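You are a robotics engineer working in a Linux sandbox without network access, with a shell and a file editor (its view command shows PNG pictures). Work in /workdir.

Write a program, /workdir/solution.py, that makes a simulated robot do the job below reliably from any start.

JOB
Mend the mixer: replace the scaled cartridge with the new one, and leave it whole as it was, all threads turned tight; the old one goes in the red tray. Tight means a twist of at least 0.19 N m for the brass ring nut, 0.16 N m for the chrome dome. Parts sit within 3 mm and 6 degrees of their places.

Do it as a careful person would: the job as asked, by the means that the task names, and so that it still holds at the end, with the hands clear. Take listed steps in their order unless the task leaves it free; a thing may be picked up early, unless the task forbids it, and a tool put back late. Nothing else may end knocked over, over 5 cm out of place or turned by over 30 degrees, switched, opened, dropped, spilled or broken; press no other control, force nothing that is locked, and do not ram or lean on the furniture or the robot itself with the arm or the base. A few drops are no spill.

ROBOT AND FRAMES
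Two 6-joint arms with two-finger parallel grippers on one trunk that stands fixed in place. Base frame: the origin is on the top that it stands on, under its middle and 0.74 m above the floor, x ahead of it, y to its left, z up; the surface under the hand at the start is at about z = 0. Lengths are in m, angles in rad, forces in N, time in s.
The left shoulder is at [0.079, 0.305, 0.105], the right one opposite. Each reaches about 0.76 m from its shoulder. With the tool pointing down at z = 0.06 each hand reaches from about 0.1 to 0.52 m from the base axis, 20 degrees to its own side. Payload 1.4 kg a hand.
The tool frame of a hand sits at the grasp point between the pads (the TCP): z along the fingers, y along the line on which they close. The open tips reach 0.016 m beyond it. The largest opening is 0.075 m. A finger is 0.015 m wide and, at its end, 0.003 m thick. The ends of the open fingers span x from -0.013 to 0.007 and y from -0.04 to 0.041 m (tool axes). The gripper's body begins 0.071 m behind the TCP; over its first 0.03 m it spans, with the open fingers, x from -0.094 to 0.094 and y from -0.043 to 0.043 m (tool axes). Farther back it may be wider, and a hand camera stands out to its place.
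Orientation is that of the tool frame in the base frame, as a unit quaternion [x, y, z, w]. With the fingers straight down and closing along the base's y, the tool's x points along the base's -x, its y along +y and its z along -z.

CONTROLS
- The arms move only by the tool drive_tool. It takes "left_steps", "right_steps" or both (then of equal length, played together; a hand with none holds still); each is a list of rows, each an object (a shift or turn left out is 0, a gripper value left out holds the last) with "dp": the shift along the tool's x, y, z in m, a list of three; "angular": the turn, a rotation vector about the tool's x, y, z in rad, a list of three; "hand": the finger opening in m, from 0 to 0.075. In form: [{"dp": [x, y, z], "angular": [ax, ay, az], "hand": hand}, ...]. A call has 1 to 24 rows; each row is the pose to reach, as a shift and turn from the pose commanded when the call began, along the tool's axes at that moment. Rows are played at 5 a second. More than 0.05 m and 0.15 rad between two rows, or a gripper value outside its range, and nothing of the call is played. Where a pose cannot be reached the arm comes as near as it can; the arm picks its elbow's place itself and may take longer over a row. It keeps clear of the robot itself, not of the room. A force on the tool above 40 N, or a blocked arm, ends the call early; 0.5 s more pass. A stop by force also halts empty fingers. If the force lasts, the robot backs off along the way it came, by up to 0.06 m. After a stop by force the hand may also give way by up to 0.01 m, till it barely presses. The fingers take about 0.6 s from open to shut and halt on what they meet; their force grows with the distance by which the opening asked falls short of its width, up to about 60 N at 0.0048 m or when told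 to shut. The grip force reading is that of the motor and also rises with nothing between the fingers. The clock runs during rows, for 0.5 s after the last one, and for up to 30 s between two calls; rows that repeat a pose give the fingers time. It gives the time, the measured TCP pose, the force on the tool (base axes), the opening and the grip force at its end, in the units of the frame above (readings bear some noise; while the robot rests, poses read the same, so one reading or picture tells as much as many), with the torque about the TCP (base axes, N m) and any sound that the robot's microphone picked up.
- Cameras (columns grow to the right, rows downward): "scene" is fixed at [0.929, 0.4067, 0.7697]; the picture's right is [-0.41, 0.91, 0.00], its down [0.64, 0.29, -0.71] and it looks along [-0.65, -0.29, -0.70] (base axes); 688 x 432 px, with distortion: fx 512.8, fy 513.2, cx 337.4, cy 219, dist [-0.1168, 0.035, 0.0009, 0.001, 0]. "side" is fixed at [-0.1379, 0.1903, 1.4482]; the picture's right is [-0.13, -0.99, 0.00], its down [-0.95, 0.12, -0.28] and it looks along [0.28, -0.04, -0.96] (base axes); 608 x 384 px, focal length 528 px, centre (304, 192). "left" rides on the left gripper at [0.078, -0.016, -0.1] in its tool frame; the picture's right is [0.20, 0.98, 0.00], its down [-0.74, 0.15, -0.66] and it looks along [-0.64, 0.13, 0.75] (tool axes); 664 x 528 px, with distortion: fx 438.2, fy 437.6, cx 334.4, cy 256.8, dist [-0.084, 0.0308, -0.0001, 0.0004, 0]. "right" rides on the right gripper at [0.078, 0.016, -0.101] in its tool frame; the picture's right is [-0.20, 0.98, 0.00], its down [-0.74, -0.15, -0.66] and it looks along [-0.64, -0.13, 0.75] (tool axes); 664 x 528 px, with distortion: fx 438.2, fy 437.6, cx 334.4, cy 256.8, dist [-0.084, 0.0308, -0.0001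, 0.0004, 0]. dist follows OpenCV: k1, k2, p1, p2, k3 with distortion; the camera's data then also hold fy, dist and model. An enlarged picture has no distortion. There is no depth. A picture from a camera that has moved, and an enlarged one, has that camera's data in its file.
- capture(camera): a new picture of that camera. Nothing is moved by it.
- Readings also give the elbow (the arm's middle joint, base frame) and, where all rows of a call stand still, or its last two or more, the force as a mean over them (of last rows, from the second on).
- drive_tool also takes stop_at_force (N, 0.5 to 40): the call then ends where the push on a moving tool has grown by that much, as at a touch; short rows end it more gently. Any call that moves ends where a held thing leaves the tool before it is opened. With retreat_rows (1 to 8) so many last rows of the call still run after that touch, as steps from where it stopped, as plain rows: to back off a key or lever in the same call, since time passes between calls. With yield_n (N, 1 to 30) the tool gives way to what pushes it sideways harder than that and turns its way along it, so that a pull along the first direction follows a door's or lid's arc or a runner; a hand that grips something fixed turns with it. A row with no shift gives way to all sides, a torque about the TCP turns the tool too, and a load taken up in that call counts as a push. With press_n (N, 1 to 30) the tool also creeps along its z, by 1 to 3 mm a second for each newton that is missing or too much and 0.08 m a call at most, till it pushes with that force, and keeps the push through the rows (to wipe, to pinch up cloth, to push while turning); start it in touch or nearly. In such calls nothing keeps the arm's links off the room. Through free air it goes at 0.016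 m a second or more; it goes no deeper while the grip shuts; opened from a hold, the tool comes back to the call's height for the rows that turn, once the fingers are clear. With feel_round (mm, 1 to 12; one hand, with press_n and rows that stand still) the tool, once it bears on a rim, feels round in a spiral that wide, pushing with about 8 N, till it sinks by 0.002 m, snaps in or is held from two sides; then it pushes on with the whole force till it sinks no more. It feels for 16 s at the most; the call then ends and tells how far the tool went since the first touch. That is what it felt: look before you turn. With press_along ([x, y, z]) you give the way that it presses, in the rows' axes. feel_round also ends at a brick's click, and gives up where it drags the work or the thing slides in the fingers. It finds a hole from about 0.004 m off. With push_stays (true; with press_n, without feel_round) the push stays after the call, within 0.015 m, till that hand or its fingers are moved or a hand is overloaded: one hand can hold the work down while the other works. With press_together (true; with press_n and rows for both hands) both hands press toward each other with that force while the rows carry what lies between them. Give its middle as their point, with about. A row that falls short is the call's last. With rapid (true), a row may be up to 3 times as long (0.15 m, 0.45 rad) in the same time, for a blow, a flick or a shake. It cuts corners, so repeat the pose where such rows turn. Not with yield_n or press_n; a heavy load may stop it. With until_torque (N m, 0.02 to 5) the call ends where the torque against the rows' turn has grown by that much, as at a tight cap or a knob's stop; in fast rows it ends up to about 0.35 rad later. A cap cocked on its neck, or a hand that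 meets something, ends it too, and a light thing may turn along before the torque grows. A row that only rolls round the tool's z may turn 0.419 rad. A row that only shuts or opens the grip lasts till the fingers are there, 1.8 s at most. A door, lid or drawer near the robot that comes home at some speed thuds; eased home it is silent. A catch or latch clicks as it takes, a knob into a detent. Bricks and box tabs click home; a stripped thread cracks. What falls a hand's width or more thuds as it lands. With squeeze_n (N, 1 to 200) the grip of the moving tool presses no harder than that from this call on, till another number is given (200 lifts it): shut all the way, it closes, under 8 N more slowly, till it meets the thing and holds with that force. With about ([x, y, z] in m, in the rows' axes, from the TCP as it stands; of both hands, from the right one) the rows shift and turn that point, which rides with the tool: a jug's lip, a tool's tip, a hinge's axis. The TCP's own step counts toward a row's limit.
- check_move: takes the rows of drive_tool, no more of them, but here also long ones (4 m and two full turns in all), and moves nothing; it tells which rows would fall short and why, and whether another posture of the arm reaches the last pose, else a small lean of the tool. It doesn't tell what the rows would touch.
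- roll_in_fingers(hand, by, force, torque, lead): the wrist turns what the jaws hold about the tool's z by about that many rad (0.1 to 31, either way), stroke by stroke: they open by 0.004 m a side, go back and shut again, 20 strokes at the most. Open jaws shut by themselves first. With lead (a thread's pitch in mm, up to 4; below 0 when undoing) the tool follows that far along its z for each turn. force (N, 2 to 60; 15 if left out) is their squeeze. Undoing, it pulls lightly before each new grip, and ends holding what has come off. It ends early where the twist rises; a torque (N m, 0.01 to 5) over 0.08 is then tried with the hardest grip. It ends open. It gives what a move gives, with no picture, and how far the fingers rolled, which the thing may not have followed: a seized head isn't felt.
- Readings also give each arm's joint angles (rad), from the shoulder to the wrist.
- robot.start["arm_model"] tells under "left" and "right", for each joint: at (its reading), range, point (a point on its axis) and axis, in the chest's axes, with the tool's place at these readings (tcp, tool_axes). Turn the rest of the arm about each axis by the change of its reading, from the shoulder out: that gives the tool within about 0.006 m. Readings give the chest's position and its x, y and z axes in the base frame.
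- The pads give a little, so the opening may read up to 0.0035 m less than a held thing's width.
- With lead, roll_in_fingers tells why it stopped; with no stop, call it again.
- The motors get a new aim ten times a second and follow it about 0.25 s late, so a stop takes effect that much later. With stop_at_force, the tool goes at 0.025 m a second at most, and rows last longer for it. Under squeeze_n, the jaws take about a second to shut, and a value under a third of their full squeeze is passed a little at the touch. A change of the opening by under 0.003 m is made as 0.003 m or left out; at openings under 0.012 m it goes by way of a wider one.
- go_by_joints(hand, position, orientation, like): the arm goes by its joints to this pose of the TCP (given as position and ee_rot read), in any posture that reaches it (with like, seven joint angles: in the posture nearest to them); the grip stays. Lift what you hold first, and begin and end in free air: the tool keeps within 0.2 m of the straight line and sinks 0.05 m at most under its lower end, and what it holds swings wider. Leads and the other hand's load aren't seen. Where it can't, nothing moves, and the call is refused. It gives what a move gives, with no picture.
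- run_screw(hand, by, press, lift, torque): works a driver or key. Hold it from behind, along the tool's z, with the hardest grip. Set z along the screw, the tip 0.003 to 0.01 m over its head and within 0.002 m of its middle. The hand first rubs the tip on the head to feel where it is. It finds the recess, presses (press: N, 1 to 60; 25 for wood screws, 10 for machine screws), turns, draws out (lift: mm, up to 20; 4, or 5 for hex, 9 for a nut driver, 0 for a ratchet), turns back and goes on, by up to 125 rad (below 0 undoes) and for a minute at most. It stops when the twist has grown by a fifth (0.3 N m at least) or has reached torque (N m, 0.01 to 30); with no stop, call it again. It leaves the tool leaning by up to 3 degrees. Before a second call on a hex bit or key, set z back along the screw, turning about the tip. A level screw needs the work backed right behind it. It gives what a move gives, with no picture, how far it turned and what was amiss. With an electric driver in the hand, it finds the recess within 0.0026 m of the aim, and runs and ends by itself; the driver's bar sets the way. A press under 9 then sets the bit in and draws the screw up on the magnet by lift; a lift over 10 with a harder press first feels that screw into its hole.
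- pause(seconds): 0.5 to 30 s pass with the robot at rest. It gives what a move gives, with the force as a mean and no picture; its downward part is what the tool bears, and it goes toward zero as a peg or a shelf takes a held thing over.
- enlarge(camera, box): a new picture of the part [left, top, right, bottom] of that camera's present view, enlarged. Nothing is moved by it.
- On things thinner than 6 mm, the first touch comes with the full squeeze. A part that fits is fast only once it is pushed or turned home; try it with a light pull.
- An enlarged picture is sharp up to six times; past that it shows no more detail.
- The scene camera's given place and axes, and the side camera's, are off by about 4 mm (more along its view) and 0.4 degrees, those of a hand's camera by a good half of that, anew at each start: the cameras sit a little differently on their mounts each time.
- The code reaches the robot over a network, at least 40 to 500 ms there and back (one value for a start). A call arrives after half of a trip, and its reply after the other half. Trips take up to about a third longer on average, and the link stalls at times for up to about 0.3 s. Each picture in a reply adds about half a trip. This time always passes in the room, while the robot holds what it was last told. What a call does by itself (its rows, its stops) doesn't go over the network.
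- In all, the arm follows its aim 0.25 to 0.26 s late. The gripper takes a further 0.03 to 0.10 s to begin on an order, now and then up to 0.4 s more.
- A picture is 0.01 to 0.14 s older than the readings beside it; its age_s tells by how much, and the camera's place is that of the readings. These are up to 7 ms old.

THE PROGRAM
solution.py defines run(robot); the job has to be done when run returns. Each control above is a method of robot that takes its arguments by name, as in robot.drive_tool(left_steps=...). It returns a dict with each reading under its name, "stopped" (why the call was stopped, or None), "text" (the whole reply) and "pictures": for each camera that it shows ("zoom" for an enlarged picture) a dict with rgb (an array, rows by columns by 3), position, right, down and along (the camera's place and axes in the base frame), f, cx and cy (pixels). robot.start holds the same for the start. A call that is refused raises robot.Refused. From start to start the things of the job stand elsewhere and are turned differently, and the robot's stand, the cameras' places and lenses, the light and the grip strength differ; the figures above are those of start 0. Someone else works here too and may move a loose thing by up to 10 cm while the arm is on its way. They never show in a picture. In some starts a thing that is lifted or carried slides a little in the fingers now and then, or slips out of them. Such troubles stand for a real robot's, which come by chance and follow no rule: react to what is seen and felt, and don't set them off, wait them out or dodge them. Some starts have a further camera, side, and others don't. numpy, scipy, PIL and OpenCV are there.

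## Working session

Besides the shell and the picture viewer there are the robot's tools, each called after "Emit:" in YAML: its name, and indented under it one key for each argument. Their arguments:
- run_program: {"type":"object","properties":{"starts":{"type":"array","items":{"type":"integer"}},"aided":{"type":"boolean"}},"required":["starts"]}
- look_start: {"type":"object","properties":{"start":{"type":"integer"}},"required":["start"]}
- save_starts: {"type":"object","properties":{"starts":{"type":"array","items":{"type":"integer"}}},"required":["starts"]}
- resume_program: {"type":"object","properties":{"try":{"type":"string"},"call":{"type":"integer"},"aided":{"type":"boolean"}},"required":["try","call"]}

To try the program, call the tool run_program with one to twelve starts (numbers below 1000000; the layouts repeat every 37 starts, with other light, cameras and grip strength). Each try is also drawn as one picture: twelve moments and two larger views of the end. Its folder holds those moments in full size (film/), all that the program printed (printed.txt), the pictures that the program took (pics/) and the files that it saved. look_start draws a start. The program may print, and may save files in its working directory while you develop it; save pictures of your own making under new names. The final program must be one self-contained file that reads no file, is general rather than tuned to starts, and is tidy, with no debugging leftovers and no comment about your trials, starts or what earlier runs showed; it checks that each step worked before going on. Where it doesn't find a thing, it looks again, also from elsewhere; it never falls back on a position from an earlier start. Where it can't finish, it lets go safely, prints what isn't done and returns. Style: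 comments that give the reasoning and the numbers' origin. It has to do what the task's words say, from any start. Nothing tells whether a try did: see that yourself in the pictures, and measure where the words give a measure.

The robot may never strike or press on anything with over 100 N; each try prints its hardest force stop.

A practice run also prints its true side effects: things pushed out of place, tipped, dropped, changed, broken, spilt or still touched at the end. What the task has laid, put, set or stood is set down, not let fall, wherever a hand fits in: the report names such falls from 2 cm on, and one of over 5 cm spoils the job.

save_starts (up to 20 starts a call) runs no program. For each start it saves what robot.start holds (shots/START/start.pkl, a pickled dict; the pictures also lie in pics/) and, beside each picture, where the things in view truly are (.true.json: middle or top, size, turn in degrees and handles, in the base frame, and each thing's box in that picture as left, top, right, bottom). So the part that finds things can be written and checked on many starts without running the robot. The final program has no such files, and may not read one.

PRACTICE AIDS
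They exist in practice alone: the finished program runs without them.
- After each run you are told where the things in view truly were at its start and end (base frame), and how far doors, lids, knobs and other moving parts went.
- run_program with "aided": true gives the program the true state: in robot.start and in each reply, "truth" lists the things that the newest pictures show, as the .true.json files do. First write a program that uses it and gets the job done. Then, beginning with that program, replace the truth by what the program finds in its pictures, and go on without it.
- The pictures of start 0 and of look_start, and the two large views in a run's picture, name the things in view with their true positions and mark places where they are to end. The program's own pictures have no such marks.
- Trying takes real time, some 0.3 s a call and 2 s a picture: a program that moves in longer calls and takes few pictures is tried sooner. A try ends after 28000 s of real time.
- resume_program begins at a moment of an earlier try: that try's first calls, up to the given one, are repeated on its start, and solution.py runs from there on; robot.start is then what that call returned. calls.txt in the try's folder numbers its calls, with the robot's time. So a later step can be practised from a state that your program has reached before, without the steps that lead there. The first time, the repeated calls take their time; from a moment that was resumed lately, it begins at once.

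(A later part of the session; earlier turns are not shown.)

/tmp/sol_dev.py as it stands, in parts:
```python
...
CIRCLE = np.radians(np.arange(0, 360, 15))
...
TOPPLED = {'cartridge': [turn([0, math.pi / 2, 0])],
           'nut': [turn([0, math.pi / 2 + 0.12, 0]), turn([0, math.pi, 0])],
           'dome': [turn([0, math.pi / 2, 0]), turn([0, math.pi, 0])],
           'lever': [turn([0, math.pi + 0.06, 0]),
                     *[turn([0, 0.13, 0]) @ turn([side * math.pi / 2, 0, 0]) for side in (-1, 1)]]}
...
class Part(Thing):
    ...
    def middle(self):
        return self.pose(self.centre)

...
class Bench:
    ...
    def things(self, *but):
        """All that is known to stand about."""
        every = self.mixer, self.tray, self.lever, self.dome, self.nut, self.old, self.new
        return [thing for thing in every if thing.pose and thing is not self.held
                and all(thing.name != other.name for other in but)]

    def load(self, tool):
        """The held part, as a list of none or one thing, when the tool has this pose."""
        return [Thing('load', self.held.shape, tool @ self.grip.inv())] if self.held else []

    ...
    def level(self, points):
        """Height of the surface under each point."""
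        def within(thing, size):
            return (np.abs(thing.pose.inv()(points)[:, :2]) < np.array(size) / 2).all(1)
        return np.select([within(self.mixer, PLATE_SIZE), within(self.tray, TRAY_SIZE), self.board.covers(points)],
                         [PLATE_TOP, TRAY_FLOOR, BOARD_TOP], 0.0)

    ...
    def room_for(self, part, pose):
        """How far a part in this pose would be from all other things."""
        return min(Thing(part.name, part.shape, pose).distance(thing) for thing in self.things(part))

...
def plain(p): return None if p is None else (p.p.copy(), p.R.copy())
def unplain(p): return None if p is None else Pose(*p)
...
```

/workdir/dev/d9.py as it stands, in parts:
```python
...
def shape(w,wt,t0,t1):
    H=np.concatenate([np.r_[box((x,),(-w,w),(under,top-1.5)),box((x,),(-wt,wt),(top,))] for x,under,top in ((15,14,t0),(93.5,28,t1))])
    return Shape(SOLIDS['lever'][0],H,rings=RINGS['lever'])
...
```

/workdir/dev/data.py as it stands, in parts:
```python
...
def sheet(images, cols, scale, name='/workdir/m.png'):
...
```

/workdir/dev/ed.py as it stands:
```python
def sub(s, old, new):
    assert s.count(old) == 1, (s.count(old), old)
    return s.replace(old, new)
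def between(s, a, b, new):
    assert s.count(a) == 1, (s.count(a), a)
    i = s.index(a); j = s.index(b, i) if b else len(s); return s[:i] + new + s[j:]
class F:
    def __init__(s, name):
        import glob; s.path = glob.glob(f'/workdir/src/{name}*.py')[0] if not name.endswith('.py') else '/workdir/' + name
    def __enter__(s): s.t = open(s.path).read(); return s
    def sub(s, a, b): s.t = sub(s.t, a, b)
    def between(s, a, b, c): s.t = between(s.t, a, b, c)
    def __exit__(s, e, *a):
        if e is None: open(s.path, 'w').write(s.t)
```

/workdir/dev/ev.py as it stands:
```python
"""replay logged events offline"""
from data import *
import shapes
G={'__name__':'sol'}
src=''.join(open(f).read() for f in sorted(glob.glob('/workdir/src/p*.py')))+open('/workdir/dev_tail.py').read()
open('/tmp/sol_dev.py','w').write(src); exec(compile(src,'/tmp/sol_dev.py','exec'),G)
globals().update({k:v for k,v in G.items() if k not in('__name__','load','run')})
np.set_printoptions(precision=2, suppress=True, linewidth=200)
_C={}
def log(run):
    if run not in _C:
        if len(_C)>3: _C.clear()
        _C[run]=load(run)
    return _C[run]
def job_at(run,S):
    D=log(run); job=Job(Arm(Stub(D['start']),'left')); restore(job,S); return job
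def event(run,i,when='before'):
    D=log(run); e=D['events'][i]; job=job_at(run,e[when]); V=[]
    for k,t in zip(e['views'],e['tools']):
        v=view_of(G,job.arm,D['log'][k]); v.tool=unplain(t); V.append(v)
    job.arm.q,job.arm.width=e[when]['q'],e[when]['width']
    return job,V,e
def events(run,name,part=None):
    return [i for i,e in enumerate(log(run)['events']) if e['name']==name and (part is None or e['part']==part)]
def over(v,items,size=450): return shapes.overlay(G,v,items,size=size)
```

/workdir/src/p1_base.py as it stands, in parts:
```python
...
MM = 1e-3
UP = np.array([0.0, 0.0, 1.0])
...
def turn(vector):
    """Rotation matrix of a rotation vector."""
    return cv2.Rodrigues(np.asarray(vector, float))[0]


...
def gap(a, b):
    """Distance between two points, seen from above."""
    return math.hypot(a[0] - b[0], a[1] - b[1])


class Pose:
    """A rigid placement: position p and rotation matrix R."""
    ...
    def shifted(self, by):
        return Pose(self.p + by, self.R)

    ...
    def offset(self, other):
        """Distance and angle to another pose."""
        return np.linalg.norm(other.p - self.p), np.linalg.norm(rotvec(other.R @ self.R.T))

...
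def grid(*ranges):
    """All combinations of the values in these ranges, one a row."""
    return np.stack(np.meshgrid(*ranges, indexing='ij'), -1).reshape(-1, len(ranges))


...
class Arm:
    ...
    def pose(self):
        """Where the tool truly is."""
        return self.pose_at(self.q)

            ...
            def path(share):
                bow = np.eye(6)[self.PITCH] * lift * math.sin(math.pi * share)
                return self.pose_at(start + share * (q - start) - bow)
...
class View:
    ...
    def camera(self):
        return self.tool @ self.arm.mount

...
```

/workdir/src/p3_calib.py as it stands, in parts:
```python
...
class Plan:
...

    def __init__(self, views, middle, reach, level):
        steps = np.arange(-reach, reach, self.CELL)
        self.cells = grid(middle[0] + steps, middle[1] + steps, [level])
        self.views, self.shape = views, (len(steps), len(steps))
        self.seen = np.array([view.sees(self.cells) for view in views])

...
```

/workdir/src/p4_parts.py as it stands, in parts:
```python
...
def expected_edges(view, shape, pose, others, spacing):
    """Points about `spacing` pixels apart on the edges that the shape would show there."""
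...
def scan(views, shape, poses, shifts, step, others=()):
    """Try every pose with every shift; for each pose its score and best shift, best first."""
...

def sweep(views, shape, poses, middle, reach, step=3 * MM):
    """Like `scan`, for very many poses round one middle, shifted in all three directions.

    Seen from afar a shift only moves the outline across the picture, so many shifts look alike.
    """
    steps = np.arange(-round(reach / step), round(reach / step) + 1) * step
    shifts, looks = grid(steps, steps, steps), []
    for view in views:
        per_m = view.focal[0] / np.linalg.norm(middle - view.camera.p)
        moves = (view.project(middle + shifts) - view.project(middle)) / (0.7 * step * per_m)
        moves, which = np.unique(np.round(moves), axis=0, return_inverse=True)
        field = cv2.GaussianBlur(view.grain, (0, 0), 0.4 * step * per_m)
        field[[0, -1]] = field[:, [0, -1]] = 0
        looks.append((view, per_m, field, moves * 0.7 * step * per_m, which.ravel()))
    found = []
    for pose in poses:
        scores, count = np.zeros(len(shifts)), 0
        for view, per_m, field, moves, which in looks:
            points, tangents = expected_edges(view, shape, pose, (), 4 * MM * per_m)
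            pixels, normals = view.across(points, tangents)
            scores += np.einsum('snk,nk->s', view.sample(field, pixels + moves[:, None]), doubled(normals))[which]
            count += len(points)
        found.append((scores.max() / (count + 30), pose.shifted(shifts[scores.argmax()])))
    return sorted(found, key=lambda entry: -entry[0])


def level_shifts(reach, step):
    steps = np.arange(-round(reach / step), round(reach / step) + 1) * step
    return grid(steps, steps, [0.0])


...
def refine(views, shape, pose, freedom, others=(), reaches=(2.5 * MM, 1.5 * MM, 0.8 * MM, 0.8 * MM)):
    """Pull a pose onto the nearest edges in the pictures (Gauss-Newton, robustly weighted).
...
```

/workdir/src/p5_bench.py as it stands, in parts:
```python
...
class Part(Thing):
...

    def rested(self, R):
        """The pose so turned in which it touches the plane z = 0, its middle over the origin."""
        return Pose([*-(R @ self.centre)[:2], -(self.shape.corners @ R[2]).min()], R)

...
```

View /workdir/m.png

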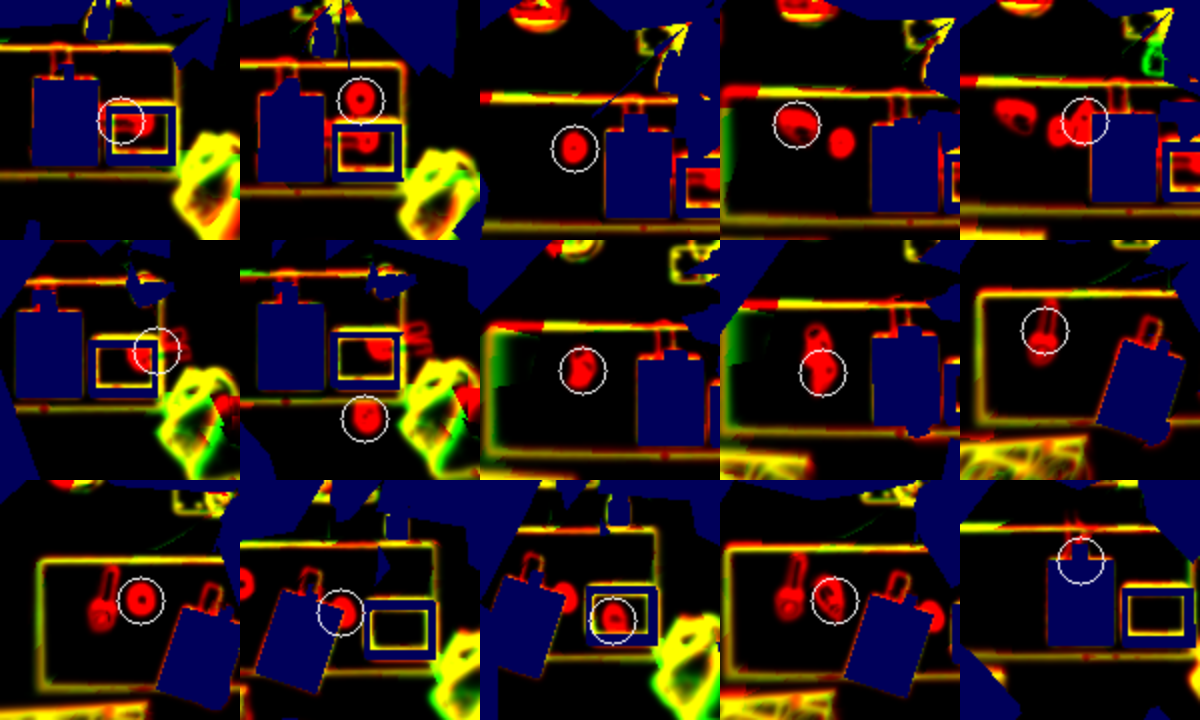

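```bash
cd /workdir/dev && cat > e4.py <<'E'
from ed import *
with F('p4') as f:
    f.sub('''def sweep(views, shape, poses, middle, reach, step=3 * MM):
    """Like `scan`, for very many poses round one middle, shifted in all three directions.
''','''def sweep(views, shape, poses, middle, reach, step=3 * MM):
    """Like `scan`, for very many poses round one middle, shifted that far aside and 24 mm in height.
''')
    f.sub("shifts, looks = grid(steps, steps, steps), []", "shifts, looks = grid(steps, steps, steps[np.abs(steps) < 25 * MM]), []")
with F('p3') as f:
    f.sub('''    def __init__(self, views, middle, reach, level):
        steps = np.arange(-reach, reach, self.CELL)
        self.cells = grid(middle[0] + steps, middle[1] + steps, [level])
''','''    def __init__(self, views, middle, reach, level, relief=None):
        steps = np.arange(-reach, reach, self.CELL)
        self.cells = grid(middle[0] + steps, middle[1] + steps, [level])
        if relief:
            self.cells[:, 2] += relief(self.cells)
''')
with F('p5') as f:
    f.sub('''    def rested(self, R):''','''    def attitudes(self):
        """Rotations 15 degrees apart: all there are, but the lever only pitched, not rolled askew."""
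        if self.kind == 'lever':
            ways = [turn([0, pitch, 0]) for pitch in np.radians([*range(-30, 91, 15), *range(135, 226, 15)])]
            ways += [turn([0, pitch, 0]) @ R for R in TOPPLED['lever'][1:] for pitch in (-0.26, 0, 0.26)]
            return [turn(yaw * UP) @ R for R in ways for yaw in CIRCLE]
        return [turn(yaw * UP) @ turn([0, tilt, 0]) for tilt in CIRCLE[:13]
                for yaw in np.linspace(0, 2 * math.pi, max(1, round(24 * math.sin(tilt))), endpoint=False)]

    def rested(self, R):''')
E
python e4.py && cat > d28.py <<'E'
from ev import *
import os,time,sys
RUNS=sorted(os.path.basename(p) for p in glob.glob('/workdir/runs/037_*'))
def support(self,part,pose):
    pts=pose(part.shape.probes)
    return min((pts[:,2]-self.level(pts)).min(), self.room_for(part,pose))
def recognise(self,part,views,place,K=8):
    lever=part is self.lever
    c=part.centre+[0.02*lever,0,0]
    poses=[Pose(place-R@c,R) for R in part.attitudes()]
    found=sweep(views,part.shape,poses,place,0.045 if lever else 0.024)
    others=self.things(part); kept=[]; out=[]
    for s,p in found:
        if len(kept)>=K: break
        if abs(support(self,part,p))>9*MM: continue
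        if any(np.linalg.norm(p(part.shape.corners[:,2].max()*np.array([UP,0*UP]))-k(part.shape.corners[:,2].max()*np.array([UP,0*UP])),axis=1).max()<6*MM and (not lever or p.offset(k)[1]<0.4) for k in kept): continue
        kept.append(p)
        fit=refine(views,part.shape,p,np.diag([4*MM]*3+[0.15]*3),others,np.array([5,4,3,2,2])*MM)[0]
        shares=[refine([v],part.shape,fit,np.diag([1.5*MM]*3+[0.03]*3),others,np.array([2.5,1.5,1.2])*MM)[1] for v in views]
        out.append((np.mean(shares),s,support(self,part,fit),fit,shares))
    return sorted(out,key=lambda e:-e[0])
if __name__=='__main__':
  tiles=[]
  for r in RUNS:
    for i in events(r,'toss'):
        if log(r)['events'][i]['part'] not in sys.argv[1:]: continue
        job,V,e=event(r,i); part=getattr(job,e['part']); V=V[e['nover']:]; t0=time.time()
        if not V: print(r,'noviews'); continue
        out=recognise(job,part,V,e['place']); T=e['truth'][e['part']]['tilt']
        print(r[-3:],e['part'],'true',T,f'{time.time()-t0:.0f}s |',' ; '.join(f"{a:.2f} ({s:.2f}) t{np.degrees(f.tilt):.0f} d{np.linalg.norm(f(part.centre+[0.036*(e['part']=='lever'),0,0])-e['centre'])*1e3:.0f} s{sup*1e3:.0f}" for a,s,sup,f,_ in out[:4]),flush=True)
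        if out: tiles+=[over(v,[(part.shape,out[0][3],job.things(part))],200) for v in V[:2]]
  sheet(tiles,8,1)
E
python d28.py dome nut
```

```text
129 dome true 180 4s | 0.54 (0.37) t177 d3 s-2 ; 0.45 (0.27) t4 d3 s0 ; 0.35 (0.26) t31 d10 s-2 ; 0.31 (0.17) t45 d15 s-0
129 nut true 180 4s | 0.46 (0.27) t176 d3 s-1 ; 0.42 (0.33) t178 d5 s-2 ; 0.40 (0.27) t175 d4 s-2 ; 0.38 (0.24) t11 d5 s-0
131 dome true 180 4s | 0.54 (0.31) t179 d4 s1 ; 0.38 (0.23) t168 d3 s-6 ; 0.37 (0.23) t1 d10 s8 ; 0.34 (0.22) t24 d4 s-7
131 nut true 0 3s | 0.48 (0.30) t6 d1 s-6 ; 0.40 (0.22) t157 d3 s-10 ; 0.39 (0.26) t12 d5 s-9 ; 0.37 (0.23) t165 d4 s-10
132 dome true 180 4s | 0.64 (0.24) t177 d3 s-2 ; 0.61 (0.34) t179 d2 s-1 ; 0.32 (0.21) t13 d6 s-2 ; 0.32 (0.23) t15 d4 s-3
132 nut true 151 4s | 0.58 (0.24) t155 d3 s-6 ; 0.55 (0.24) t148 d3 s-5 ; 0.46 (0.29) t152 d3 s-6 ; 0.37 (0.23) t171 d4 s-6
133 dome true 180 4s | 0.61 (0.31) t176 d5 s3 ; 0.46 (0.23) t164 d4 s-1 ; 0.41 (0.24) t136 d14 s3 ; 0.39 (0.23) t45 d15 s-2
136 dome true 34 3s | 0.55 (0.19) t149 d4 s-8 ; 0.47 (0.22) t42 d4 s-8 ; 0.42 (0.21) t16 d4 s-8 ; 0.42 (0.21) t13 d6 s-8
138 dome true 0 3s | 0.65 (0.27) t1 d2 s1 ; 0.48 (0.25) t179 d2 s-2 ; 0.43 (0.22) t13 d3 s-5 ; 0.37 (0.20) t32 d3 s-9
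138 nut true 0 4s | 0.59 (0.30) t2 d2 s-1 ; 0.53 (0.24) t6 d4 s-1 ; 0.44 (0.23) t155 d4 s-9 ; 0.42 (0.22) t152 d4 s-8
139 dome true 180 3s | 0.58 (0.36) t176 d2 s-1 ; 0.41 (0.20) t13 d2 s-5 ; 0.40 (0.22) t19 d3 s-8 ; 0.40 (0.22) t34 d7 s-7
139 nut true 0 3s | 0.49 (0.31) t1 d2 s-5 ; 0.45 (0.20) t176 d4 s-7 ; 0.38 (0.10) t107 d9 s-10 ; 0.37 (0.10) t107 d9 s-8
```

View /workdir/m.png

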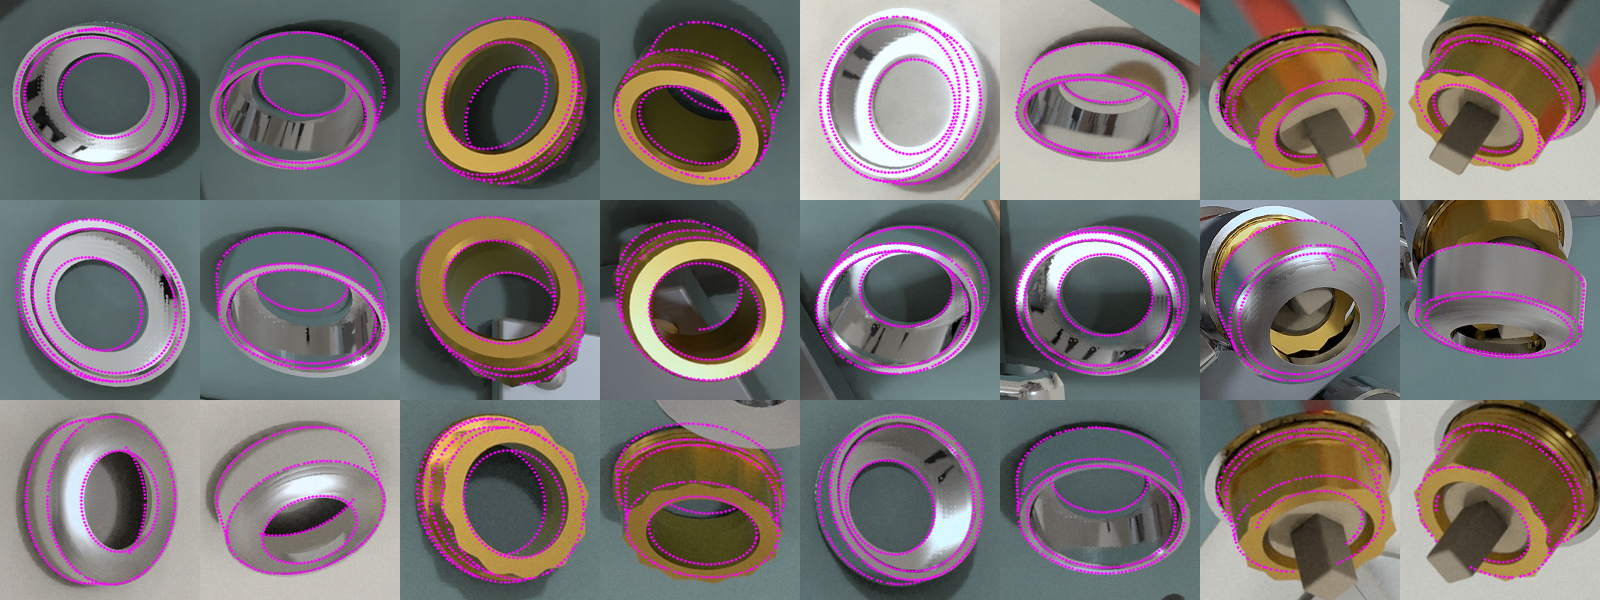

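```bash
cd /workdir/dev && python d28.py lever old new; cp ../m.png ../m2.png
```

```text
127 lever true 81 13s | 0.68 (0.30) t80 d2 s0 ; 0.53 (0.26) t87 d3 s-2 ; 0.47 (0.20) t93 d8 s-5 ; 0.41 (0.19) t76 d4 s-5
128 lever true 59 12s | 0.74 (0.37) t58 d3 s4 ; 0.49 (0.24) t135 d14 s5 ; 0.44 (0.21) t59 d4 s0 ; 0.40 (0.27) t146 d6 s-2
129 lever true 1 13s | 0.58 (0.31) t3 d3 s-3 ; 0.39 (0.31) t159 d7 s-4 ; 0.29 (0.24) t179 d25 s7 ; 0.27 (0.25) t91 d27 s-9
129 old true 90 3s | 0.57 (0.09) t90 d4 s-0 ; 0.52 (0.13) t88 d6 s0 ; 0.49 (0.10) t88 d5 s-0 ; 0.43 (0.11) t91 d4 s-2
129 new true 90 3s | 0.52 (0.22) t90 d3 s-0 ; 0.40 (0.18) t99 d4 s-1 ; 0.38 (0.16) t97 d3 s2 ; 0.29 (0.15) t92 d33 s5
130 lever true 0 10s | 0.59 (0.32) t1 d5 s-7 ; 0.41 (0.25) t162 d17 s-5 ; 0.38 (0.23) t8 d14 s3 ; 0.34 (0.21) t25 d17 s-11
131 lever true 7 12s | 0.60 (0.39) t9 d3 s-0 ; 0.44 (0.23) t4 d10 s1 ; 0.42 (0.32) t152 d13 s-1 ; 0.32 (0.26) t96 d28 s-1
131 old true 0 3s | 0.34 (0.21) t0 d4 s3 ; 0.31 (0.15) t14 d5 s-2 ; 0.30 (0.16) t15 d3 s-1 ; 0.28 (0.16) t136 d21 s-1
131 new true 0 3s | 0.51 (0.16) t1 d4 s-2 ; 0.33 (0.10) t122 d23 s-2 ; 0.31 (0.10) t9 d2 s-2 ; 0.29 (0.10) t15 d6 s0
132 lever true 176 13s | 0.58 (0.23) t176 d1 s-0 ; 0.32 (0.16) t174 d11 s-0 ; 0.29 (0.17) t178 d14 s-7 ; 0.28 (0.20) t95 d12 s-9
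132 old true 0 3s | 0.59 (0.11) t0 d4 s0 ; 0.59 (0.24) t0 d4 s0 ; 0.35 (0.09) t9 d5 s-3 ; 0.26 (0.11) t17 d5 s-5
132 new true 60 4s | 0.51 (0.14) t60 d2 s4 ; 0.51 (0.17) t59 d2 s4 ; 0.50 (0.22) t60 d2 s4 ; 0.28 (0.12) t83 d28 s-1
133 lever true 11 11s | 0.61 (0.35) t13 d2 s-0 ; 0.46 (0.26) t152 d19 s-4 ; 0.41 (0.24) t91 d12 s2 ; 0.40 (0.27) t90 d33 s-8
133 old true 90 3s | 0.64 (0.14) t91 d6 s5 ; 0.63 (0.14) t91 d6 s5 ; 0.61 (0.16) t91 d6 s5 ; 0.59 (0.10) t90 d6 s5
134 lever true 56 11s | 0.59 (0.28) t55 d2 s3 ; 0.57 (0.22) t53 d1 s1 ; 0.41 (0.19) t48 d10 s5 ; 0.39 (0.26) t149 d8 s-0
135 lever true 0 10s | 0.55 (0.32) t0 d7 s-8 ; 0.43 (0.27) t165 d16 s-0 ; 0.33 (0.19) t87 d14 s-10 ; 0.31 (0.20) t92 d41 s-7
136 lever true 161 12s | 0.54 (0.33) t10 d7 s-6 ; 0.54 (0.28) t162 d4 s1 ; 0.47 (0.28) t13 d7 s1 ; 0.37 (0.22) t16 d25 s-10
136 new true 115 4s | 0.75 (0.30) t116 d5 s-1 ; 0.63 (0.17) t118 d3 s-2 ; 0.29 (0.15) t123 d28 s-3 ; 0.27 (0.15) t128 d19 s-12
138 lever true 175 14s | 0.51 (0.16) t171 d7 s2 ; 0.50 (0.18) t176 d4 s-6 ; 0.49 (0.15) t176 d62 s-0 ; 0.34 (0.17) t91 d29 s-10
138 old true 90 3s | 0.61 (0.08) t90 d3 s0 ; 0.61 (0.12) t90 d3 s-0 ; 0.60 (0.17) t90 d3 s-0 ; 0.29 (0.09) t85 d4 s-4
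138 new true 90 3s | 0.62 (0.20) t90 d3 s2 ; 0.62 (0.17) t90 d3 s2 ; 0.40 (0.15) t103 d9 s-6 ; 0.36 (0.13) t114 d3 s-2
139 lever true 0 11s | 0.50 (0.39) t3 d3 s-3 ; 0.40 (0.24) t11 d38 s-4 ; 0.39 (0.20) t7 d36 s-6 ; 0.39 (0.23) t173 d10 s-6
139 old true 89 3s | 0.40 (0.15) t89 d25 s0 ; 0.39 (0.12) t91 d12 s-0 ; 0.38 (0.10) t101 d6 s-5 ; 0.38 (0.10) t75 d15 s-8
139 new true 90 3s | 0.67 (0.13) t89 d1 s-2 ; 0.66 (0.17) t89 d1 s-2 ; 0.51 (0.13) t96 d3 s-3 ; 0.39 (0.16) t78 d9 s1
```

```bash
cd /workdir/dev && cat > d29.py <<'E'
from ev import *
import os,time,sys,copy
from d28 import support
RUNS=sorted(os.path.basename(p) for p in glob.glob('/workdir/runs/037_*'))
def align(views,shape,pose,others,middle):
    out=[]
    for v in views:
        shifts=level_shifts(4*MM,1*MM)@v.camera.R.T
        own=scan([v],shape,[pose],shifts,1.2*MM,others)[0][1]
        w=copy.copy(v); w.tool=v.tool.shifted(pose.p-own.p); out.append(w)
    return out
def polish(self,part,views,p):
    others=self.things(part)
    for reaches in ([4,3],[2.5,2],[1.5,1.2,1.2]):
        W=align(views,part.shape,p,others,None)
        p,share=refine(W,part.shape,p,np.diag([3*MM]*3+[0.1]*3),others,np.array(reaches)*MM)
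    length=sum(len(expected_edges(v,part.shape,p,others,v.focal[0]/np.linalg.norm(p.p-v.camera.p)*MM)[0]) for v in W)
    return p,share,length,W
def candidates(self,part,views,place,K=8):
    lever=part is self.lever
    c=part.centre+[0.02*lever,0,0]
    poses=[Pose(place-R@c,R) for R in part.attitudes()]
    found=sweep(views,part.shape,poses,place,0.045 if lever else 0.024)
    kept=[]
    for s,p in found:
        if len(kept)>=K: break
        if any(gap(p(c),k(c))<12*MM and (p.offset(k)[1]<0.5 if lever else p.R[:,2]@k.R[:,2]>0.92) for _,k in kept): continue
        if abs(support(self,part,p))>10*MM: continue
        kept.append((s,p))
    return kept
if __name__=='__main__':
  tiles=[]
  try: C=pickle.load(open('/tmp/cands.pkl','rb'))
  except Exception: C={}
  for r in RUNS:
    for i in events(r,'toss'):
        if log(r)['events'][i]['part'] not in sys.argv[1:]: continue
        job,V,e=event(r,i); part=getattr(job,e['part']); V=V[e['nover']:]; t0=time.time()
        if (r,i) not in C: C[r,i]=[(s,plain(p)) for s,p in candidates(job,part,V,e['place'])]
        out=[]
        for s,p in C[r,i]:
            f,share,length,W=polish(job,part,V,unplain(p)); out.append((share,s,length,support(job,part,f),f,W))
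        out.sort(key=lambda e:-e[0]); T=e['truth'][e['part']]['tilt']
        print(r[-3:],e['part'],'true',T,f'{time.time()-t0:.0f}s |',' ; '.join(f"{a:.2f} ({s:.2f} L{L}) t{np.degrees(f.tilt):.0f} d{np.linalg.norm(f(part.centre+[0.036*(e['part']=='lever'),0,0])-e['centre'])*1e3:.0f} s{sup*1e3:.0f}" for a,s,L,sup,f,_ in out[:3]),flush=True)
        if out: tiles+=[over(v,[(part.shape,out[0][4],job.things(part))],200) for v in out[0][5][:2]]
  pickle.dump(C,open('/tmp/cands.pkl','wb'))
  sheet(tiles,8,1)
E
python d29.py dome nut lever old new
```

```text
127 lever true 81 13s | 0.56 (0.30 L1320) t79 d1 s-2 ; 0.37 (0.18 L1601) t133 d8 s-2 ; 0.35 (0.17 L1681) t163 d20 s-9
128 lever true 59 12s | 0.65 (0.37 L1525) t59 d4 s4 ; 0.43 (0.24 L1432) t135 d14 s4 ; 0.39 (0.27 L1612) t147 d4 s-4
129 lever true 1 13s | 0.63 (0.31 L1653) t2 d3 s-1 ; 0.33 (0.31 L1647) t164 d7 s-3 ; 0.25 (0.25 L1256) t92 d29 s-6
129 dome true 180 4s | 0.47 (0.37 L1501) t176 d2 s-2 ; 0.42 (0.27 L1185) t4 d2 s-2 ; 0.35 (0.28 L1415) t150 d2 s-6
129 nut true 180 3s | 0.50 (0.33 L1106) t177 d6 s-4 ; 0.38 (0.22 L1091) t156 d3 s-7 ; 0.35 (0.25 L1308) t11 d5 s-3
129 old true 90 4s | 0.43 (0.13 L1096) t89 d8 s-0 ; 0.32 (0.09 L1072) t64 d27 s2 ; 0.27 (0.07 L1089) t109 d31 s-1
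129 new true 90 3s | 0.46 (0.22 L1338) t90 d3 s1 ; 0.28 (0.15 L1085) t103 d33 s5 ; 0.28 (0.11 L1252) t14 d21 s-5
130 lever true 0 11s | 0.55 (0.32 L1719) t2 d9 s-7 ; 0.36 (0.25 L1521) t161 d18 s-5 ; 0.33 (0.20 L1476) t60 d29 s-6
131 lever true 7 13s | 0.52 (0.39 L1636) t12 d4 s-2 ; 0.39 (0.32 L1742) t151 d14 s0 ; 0.33 (0.22 L1537) t26 d22 s1
131 dome true 180 4s | 0.42 (0.31 L1306) t179 d4 s1 ; 0.40 (0.23 L1116) t2 d10 s7 ; 0.32 (0.25 L1113) t27 d4 s-7
131 nut true 0 3s | 0.56 (0.30 L1067) t1 d2 s-5 ; 0.39 (0.22 L831) t161 d3 s-7 ; 0.37 (0.14 L861) t89 d11 s-7
131 old true 0 3s | 0.44 (0.21 L1347) t1 d4 s2 ; 0.27 (0.12 L1315) t28 d5 s-3 ; 0.27 (0.16 L1000) t135 d22 s-1
131 new true 0 3s | 0.49 (0.16 L1309) t0 d2 s0 ; 0.32 (0.10 L1090) t121 d22 s-1 ; 0.30 (0.12 L1002) t122 d31 s0
132 lever true 176 13s | 0.53 (0.23 L1930) t177 d4 s2 ; 0.28 (0.17 L1922) t178 d15 s-5 ; 0.25 (0.20 L1451) t93 d12 s-7
132 dome true 180 3s | 0.55 (0.34 L1445) t177 d1 s-1 ; 0.37 (0.23 L1543) t155 d2 s-6 ; 0.33 (0.21 L1203) t14 d6 s-3
132 nut true 151 4s | 0.51 (0.29 L1036) t155 d3 s-5 ; 0.45 (0.24 L1065) t153 d5 s-6 ; 0.38 (0.23 L992) t177 d5 s-7
132 old true 0 3s | 0.52 (0.24 L1297) t0 d4 s-1 ; 0.25 (0.09 L1298) t23 d14 s-6 ; 0.24 (0.09 L1046) t73 d23 s-2
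132 new true 60 3s | 0.48 (0.22 L1268) t60 d3 s4 ; 0.23 (0.11 L1037) t120 d31 s-0 ; 0.20 (0.11 L1216) t99 d30 s-0
133 lever true 11 11s | 0.50 (0.35 L1448) t12 d4 s-3 ; 0.46 (0.26 L1365) t150 d19 s-5 ; 0.38 (0.24 L1295) t179 d18 s-7
133 dome true 180 4s | 0.49 (0.31 L1464) t177 d8 s6 ; 0.40 (0.23 L1499) t157 d5 s-2 ; 0.40 (0.24 L1358) t135 d12 s1
133 old true 90 3s | 0.59 (0.16 L1303) t91 d8 s7 ; 0.24 (0.08 L1150) t113 d4 s-3 ; 0.21 (0.10 L1078) t120 d32 s-0
134 lever true 56 11s | 0.53 (0.28 L1266) t56 d2 s3 ; 0.29 (0.26 L1451) t150 d9 s0 ; 0.29 (0.20 L1267) t88 d49 s-3
135 lever true 0 9s | 0.56 (0.32 L1678) t2 d8 s-10 ; 0.43 (0.27 L1501) t163 d18 s0 ; 0.36 (0.19 L911) t97 d12 s-7
136 lever true 161 12s | 0.50 (0.33 L1790) t9 d6 s-7 ; 0.47 (0.28 L1759) t161 d8 s4 ; 0.41 (0.22 L1560) t14 d26 s-8
136 dome true 34 3s | 0.46 (0.19 L1081) t149 d5 s-8 ; 0.45 (0.22 L916) t42 d5 s-8 ; 0.40 (0.19 L925) t162 d15 s-8
136 new true 115 3s | 0.74 (0.30 L990) t115 d5 s0 ; 0.29 (0.15 L1029) t120 d28 s-1 ; 0.27 (0.17 L983) t125 d24 s-14
138 lever true 175 13s | 0.44 (0.18 L1420) t176 d5 s-7 ; 0.43 (0.20 L859) t16 d36 s-9 ; 0.29 (0.17 L756) t91 d40 s-8
138 dome true 0 4s | 0.55 (0.27 L1069) t1 d3 s-1 ; 0.37 (0.25 L1189) t179 d5 s-4 ; 0.33 (0.14 L928) t122 d17 s-2
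138 nut true 0 3s | 0.46 (0.26 L1151) t178 d4 s-3 ; 0.45 (0.30 L1475) t2 d4 s-3 ; 0.42 (0.23 L1180) t157 d3 s-8
138 old true 90 3s | 0.57 (0.17 L1218) t90 d5 s-0 ; 0.31 (0.06 L1055) t98 d32 s5 ; 0.29 (0.06 L1102) t77 d18 s-2
138 new true 90 3s | 0.48 (0.20 L1215) t90 d3 s-3 ; 0.35 (0.13 L1228) t119 d4 s-7 ; 0.31 (0.12 L1404) t60 d15 s-3
139 lever true 0 10s | 0.49 (0.39 L1592) t5 d1 s-4 ; 0.42 (0.24 L1386) t13 d40 s-3 ; 0.35 (0.23 L1533) t178 d10 s-5
139 dome true 180 3s | 0.54 (0.36 L1256) t179 d2 s-1 ; 0.40 (0.20 L1041) t13 d2 s-6 ; 0.40 (0.20 L1046) t12 d6 s-1
139 nut true 0 3s | 0.52 (0.31 L905) t2 d1 s-5 ; 0.45 (0.20 L680) t177 d2 s-6 ; 0.43 (0.14 L751) t107 d7 s-10
139 old true 89 3s | 0.40 (0.11 L1131) t103 d25 s-9 ; 0.40 (0.10 L1293) t98 d7 s-5 ; 0.40 (0.12 L1378) t89 d13 s-1
139 new true 90 3s | 0.58 (0.17 L1094) t89 d2 s0 ; 0.33 (0.07 L1322) t90 d15 s-4 ; 0.31 (0.08 L1081) t89 d15 s2
```

```bash
cd /workdir/dev && cat > d30.py <<'E'
from d29 import *
C=pickle.load(open('/tmp/cands.pkl','rb')); tiles=[]
for r,k in [('138','nut'),('131','dome'),('136','dome'),('136','lever')]:
    r='037_start'+r; i=events(r,'toss',k)[0]; job,V,e=event(r,i); part=getattr(job,k); V=V[e['nover']:]
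    out=sorted((polish(job,part,V,unplain(p)) for s,p in C[r,i]),key=lambda e:-e[1])
    for f,share,L,W in out[:2]:
        for v in W:
            p,sh=refine([v],part.shape,f,np.diag([1.5*MM]*3+[0.04]*3),job.things(part),np.array([2,1.5,1.2,1.2])*MM)
            im=over(v,[(part.shape,p,job.things(part))],300); cv2.putText(im,f"{sh:.2f} t{np.degrees(p.tilt):.0f}",(5,18),0,0.6,(255,255,0),2); tiles.append(im)
sheet(tiles,6,1)
E
python d30.py
```

```text
(no output)
```

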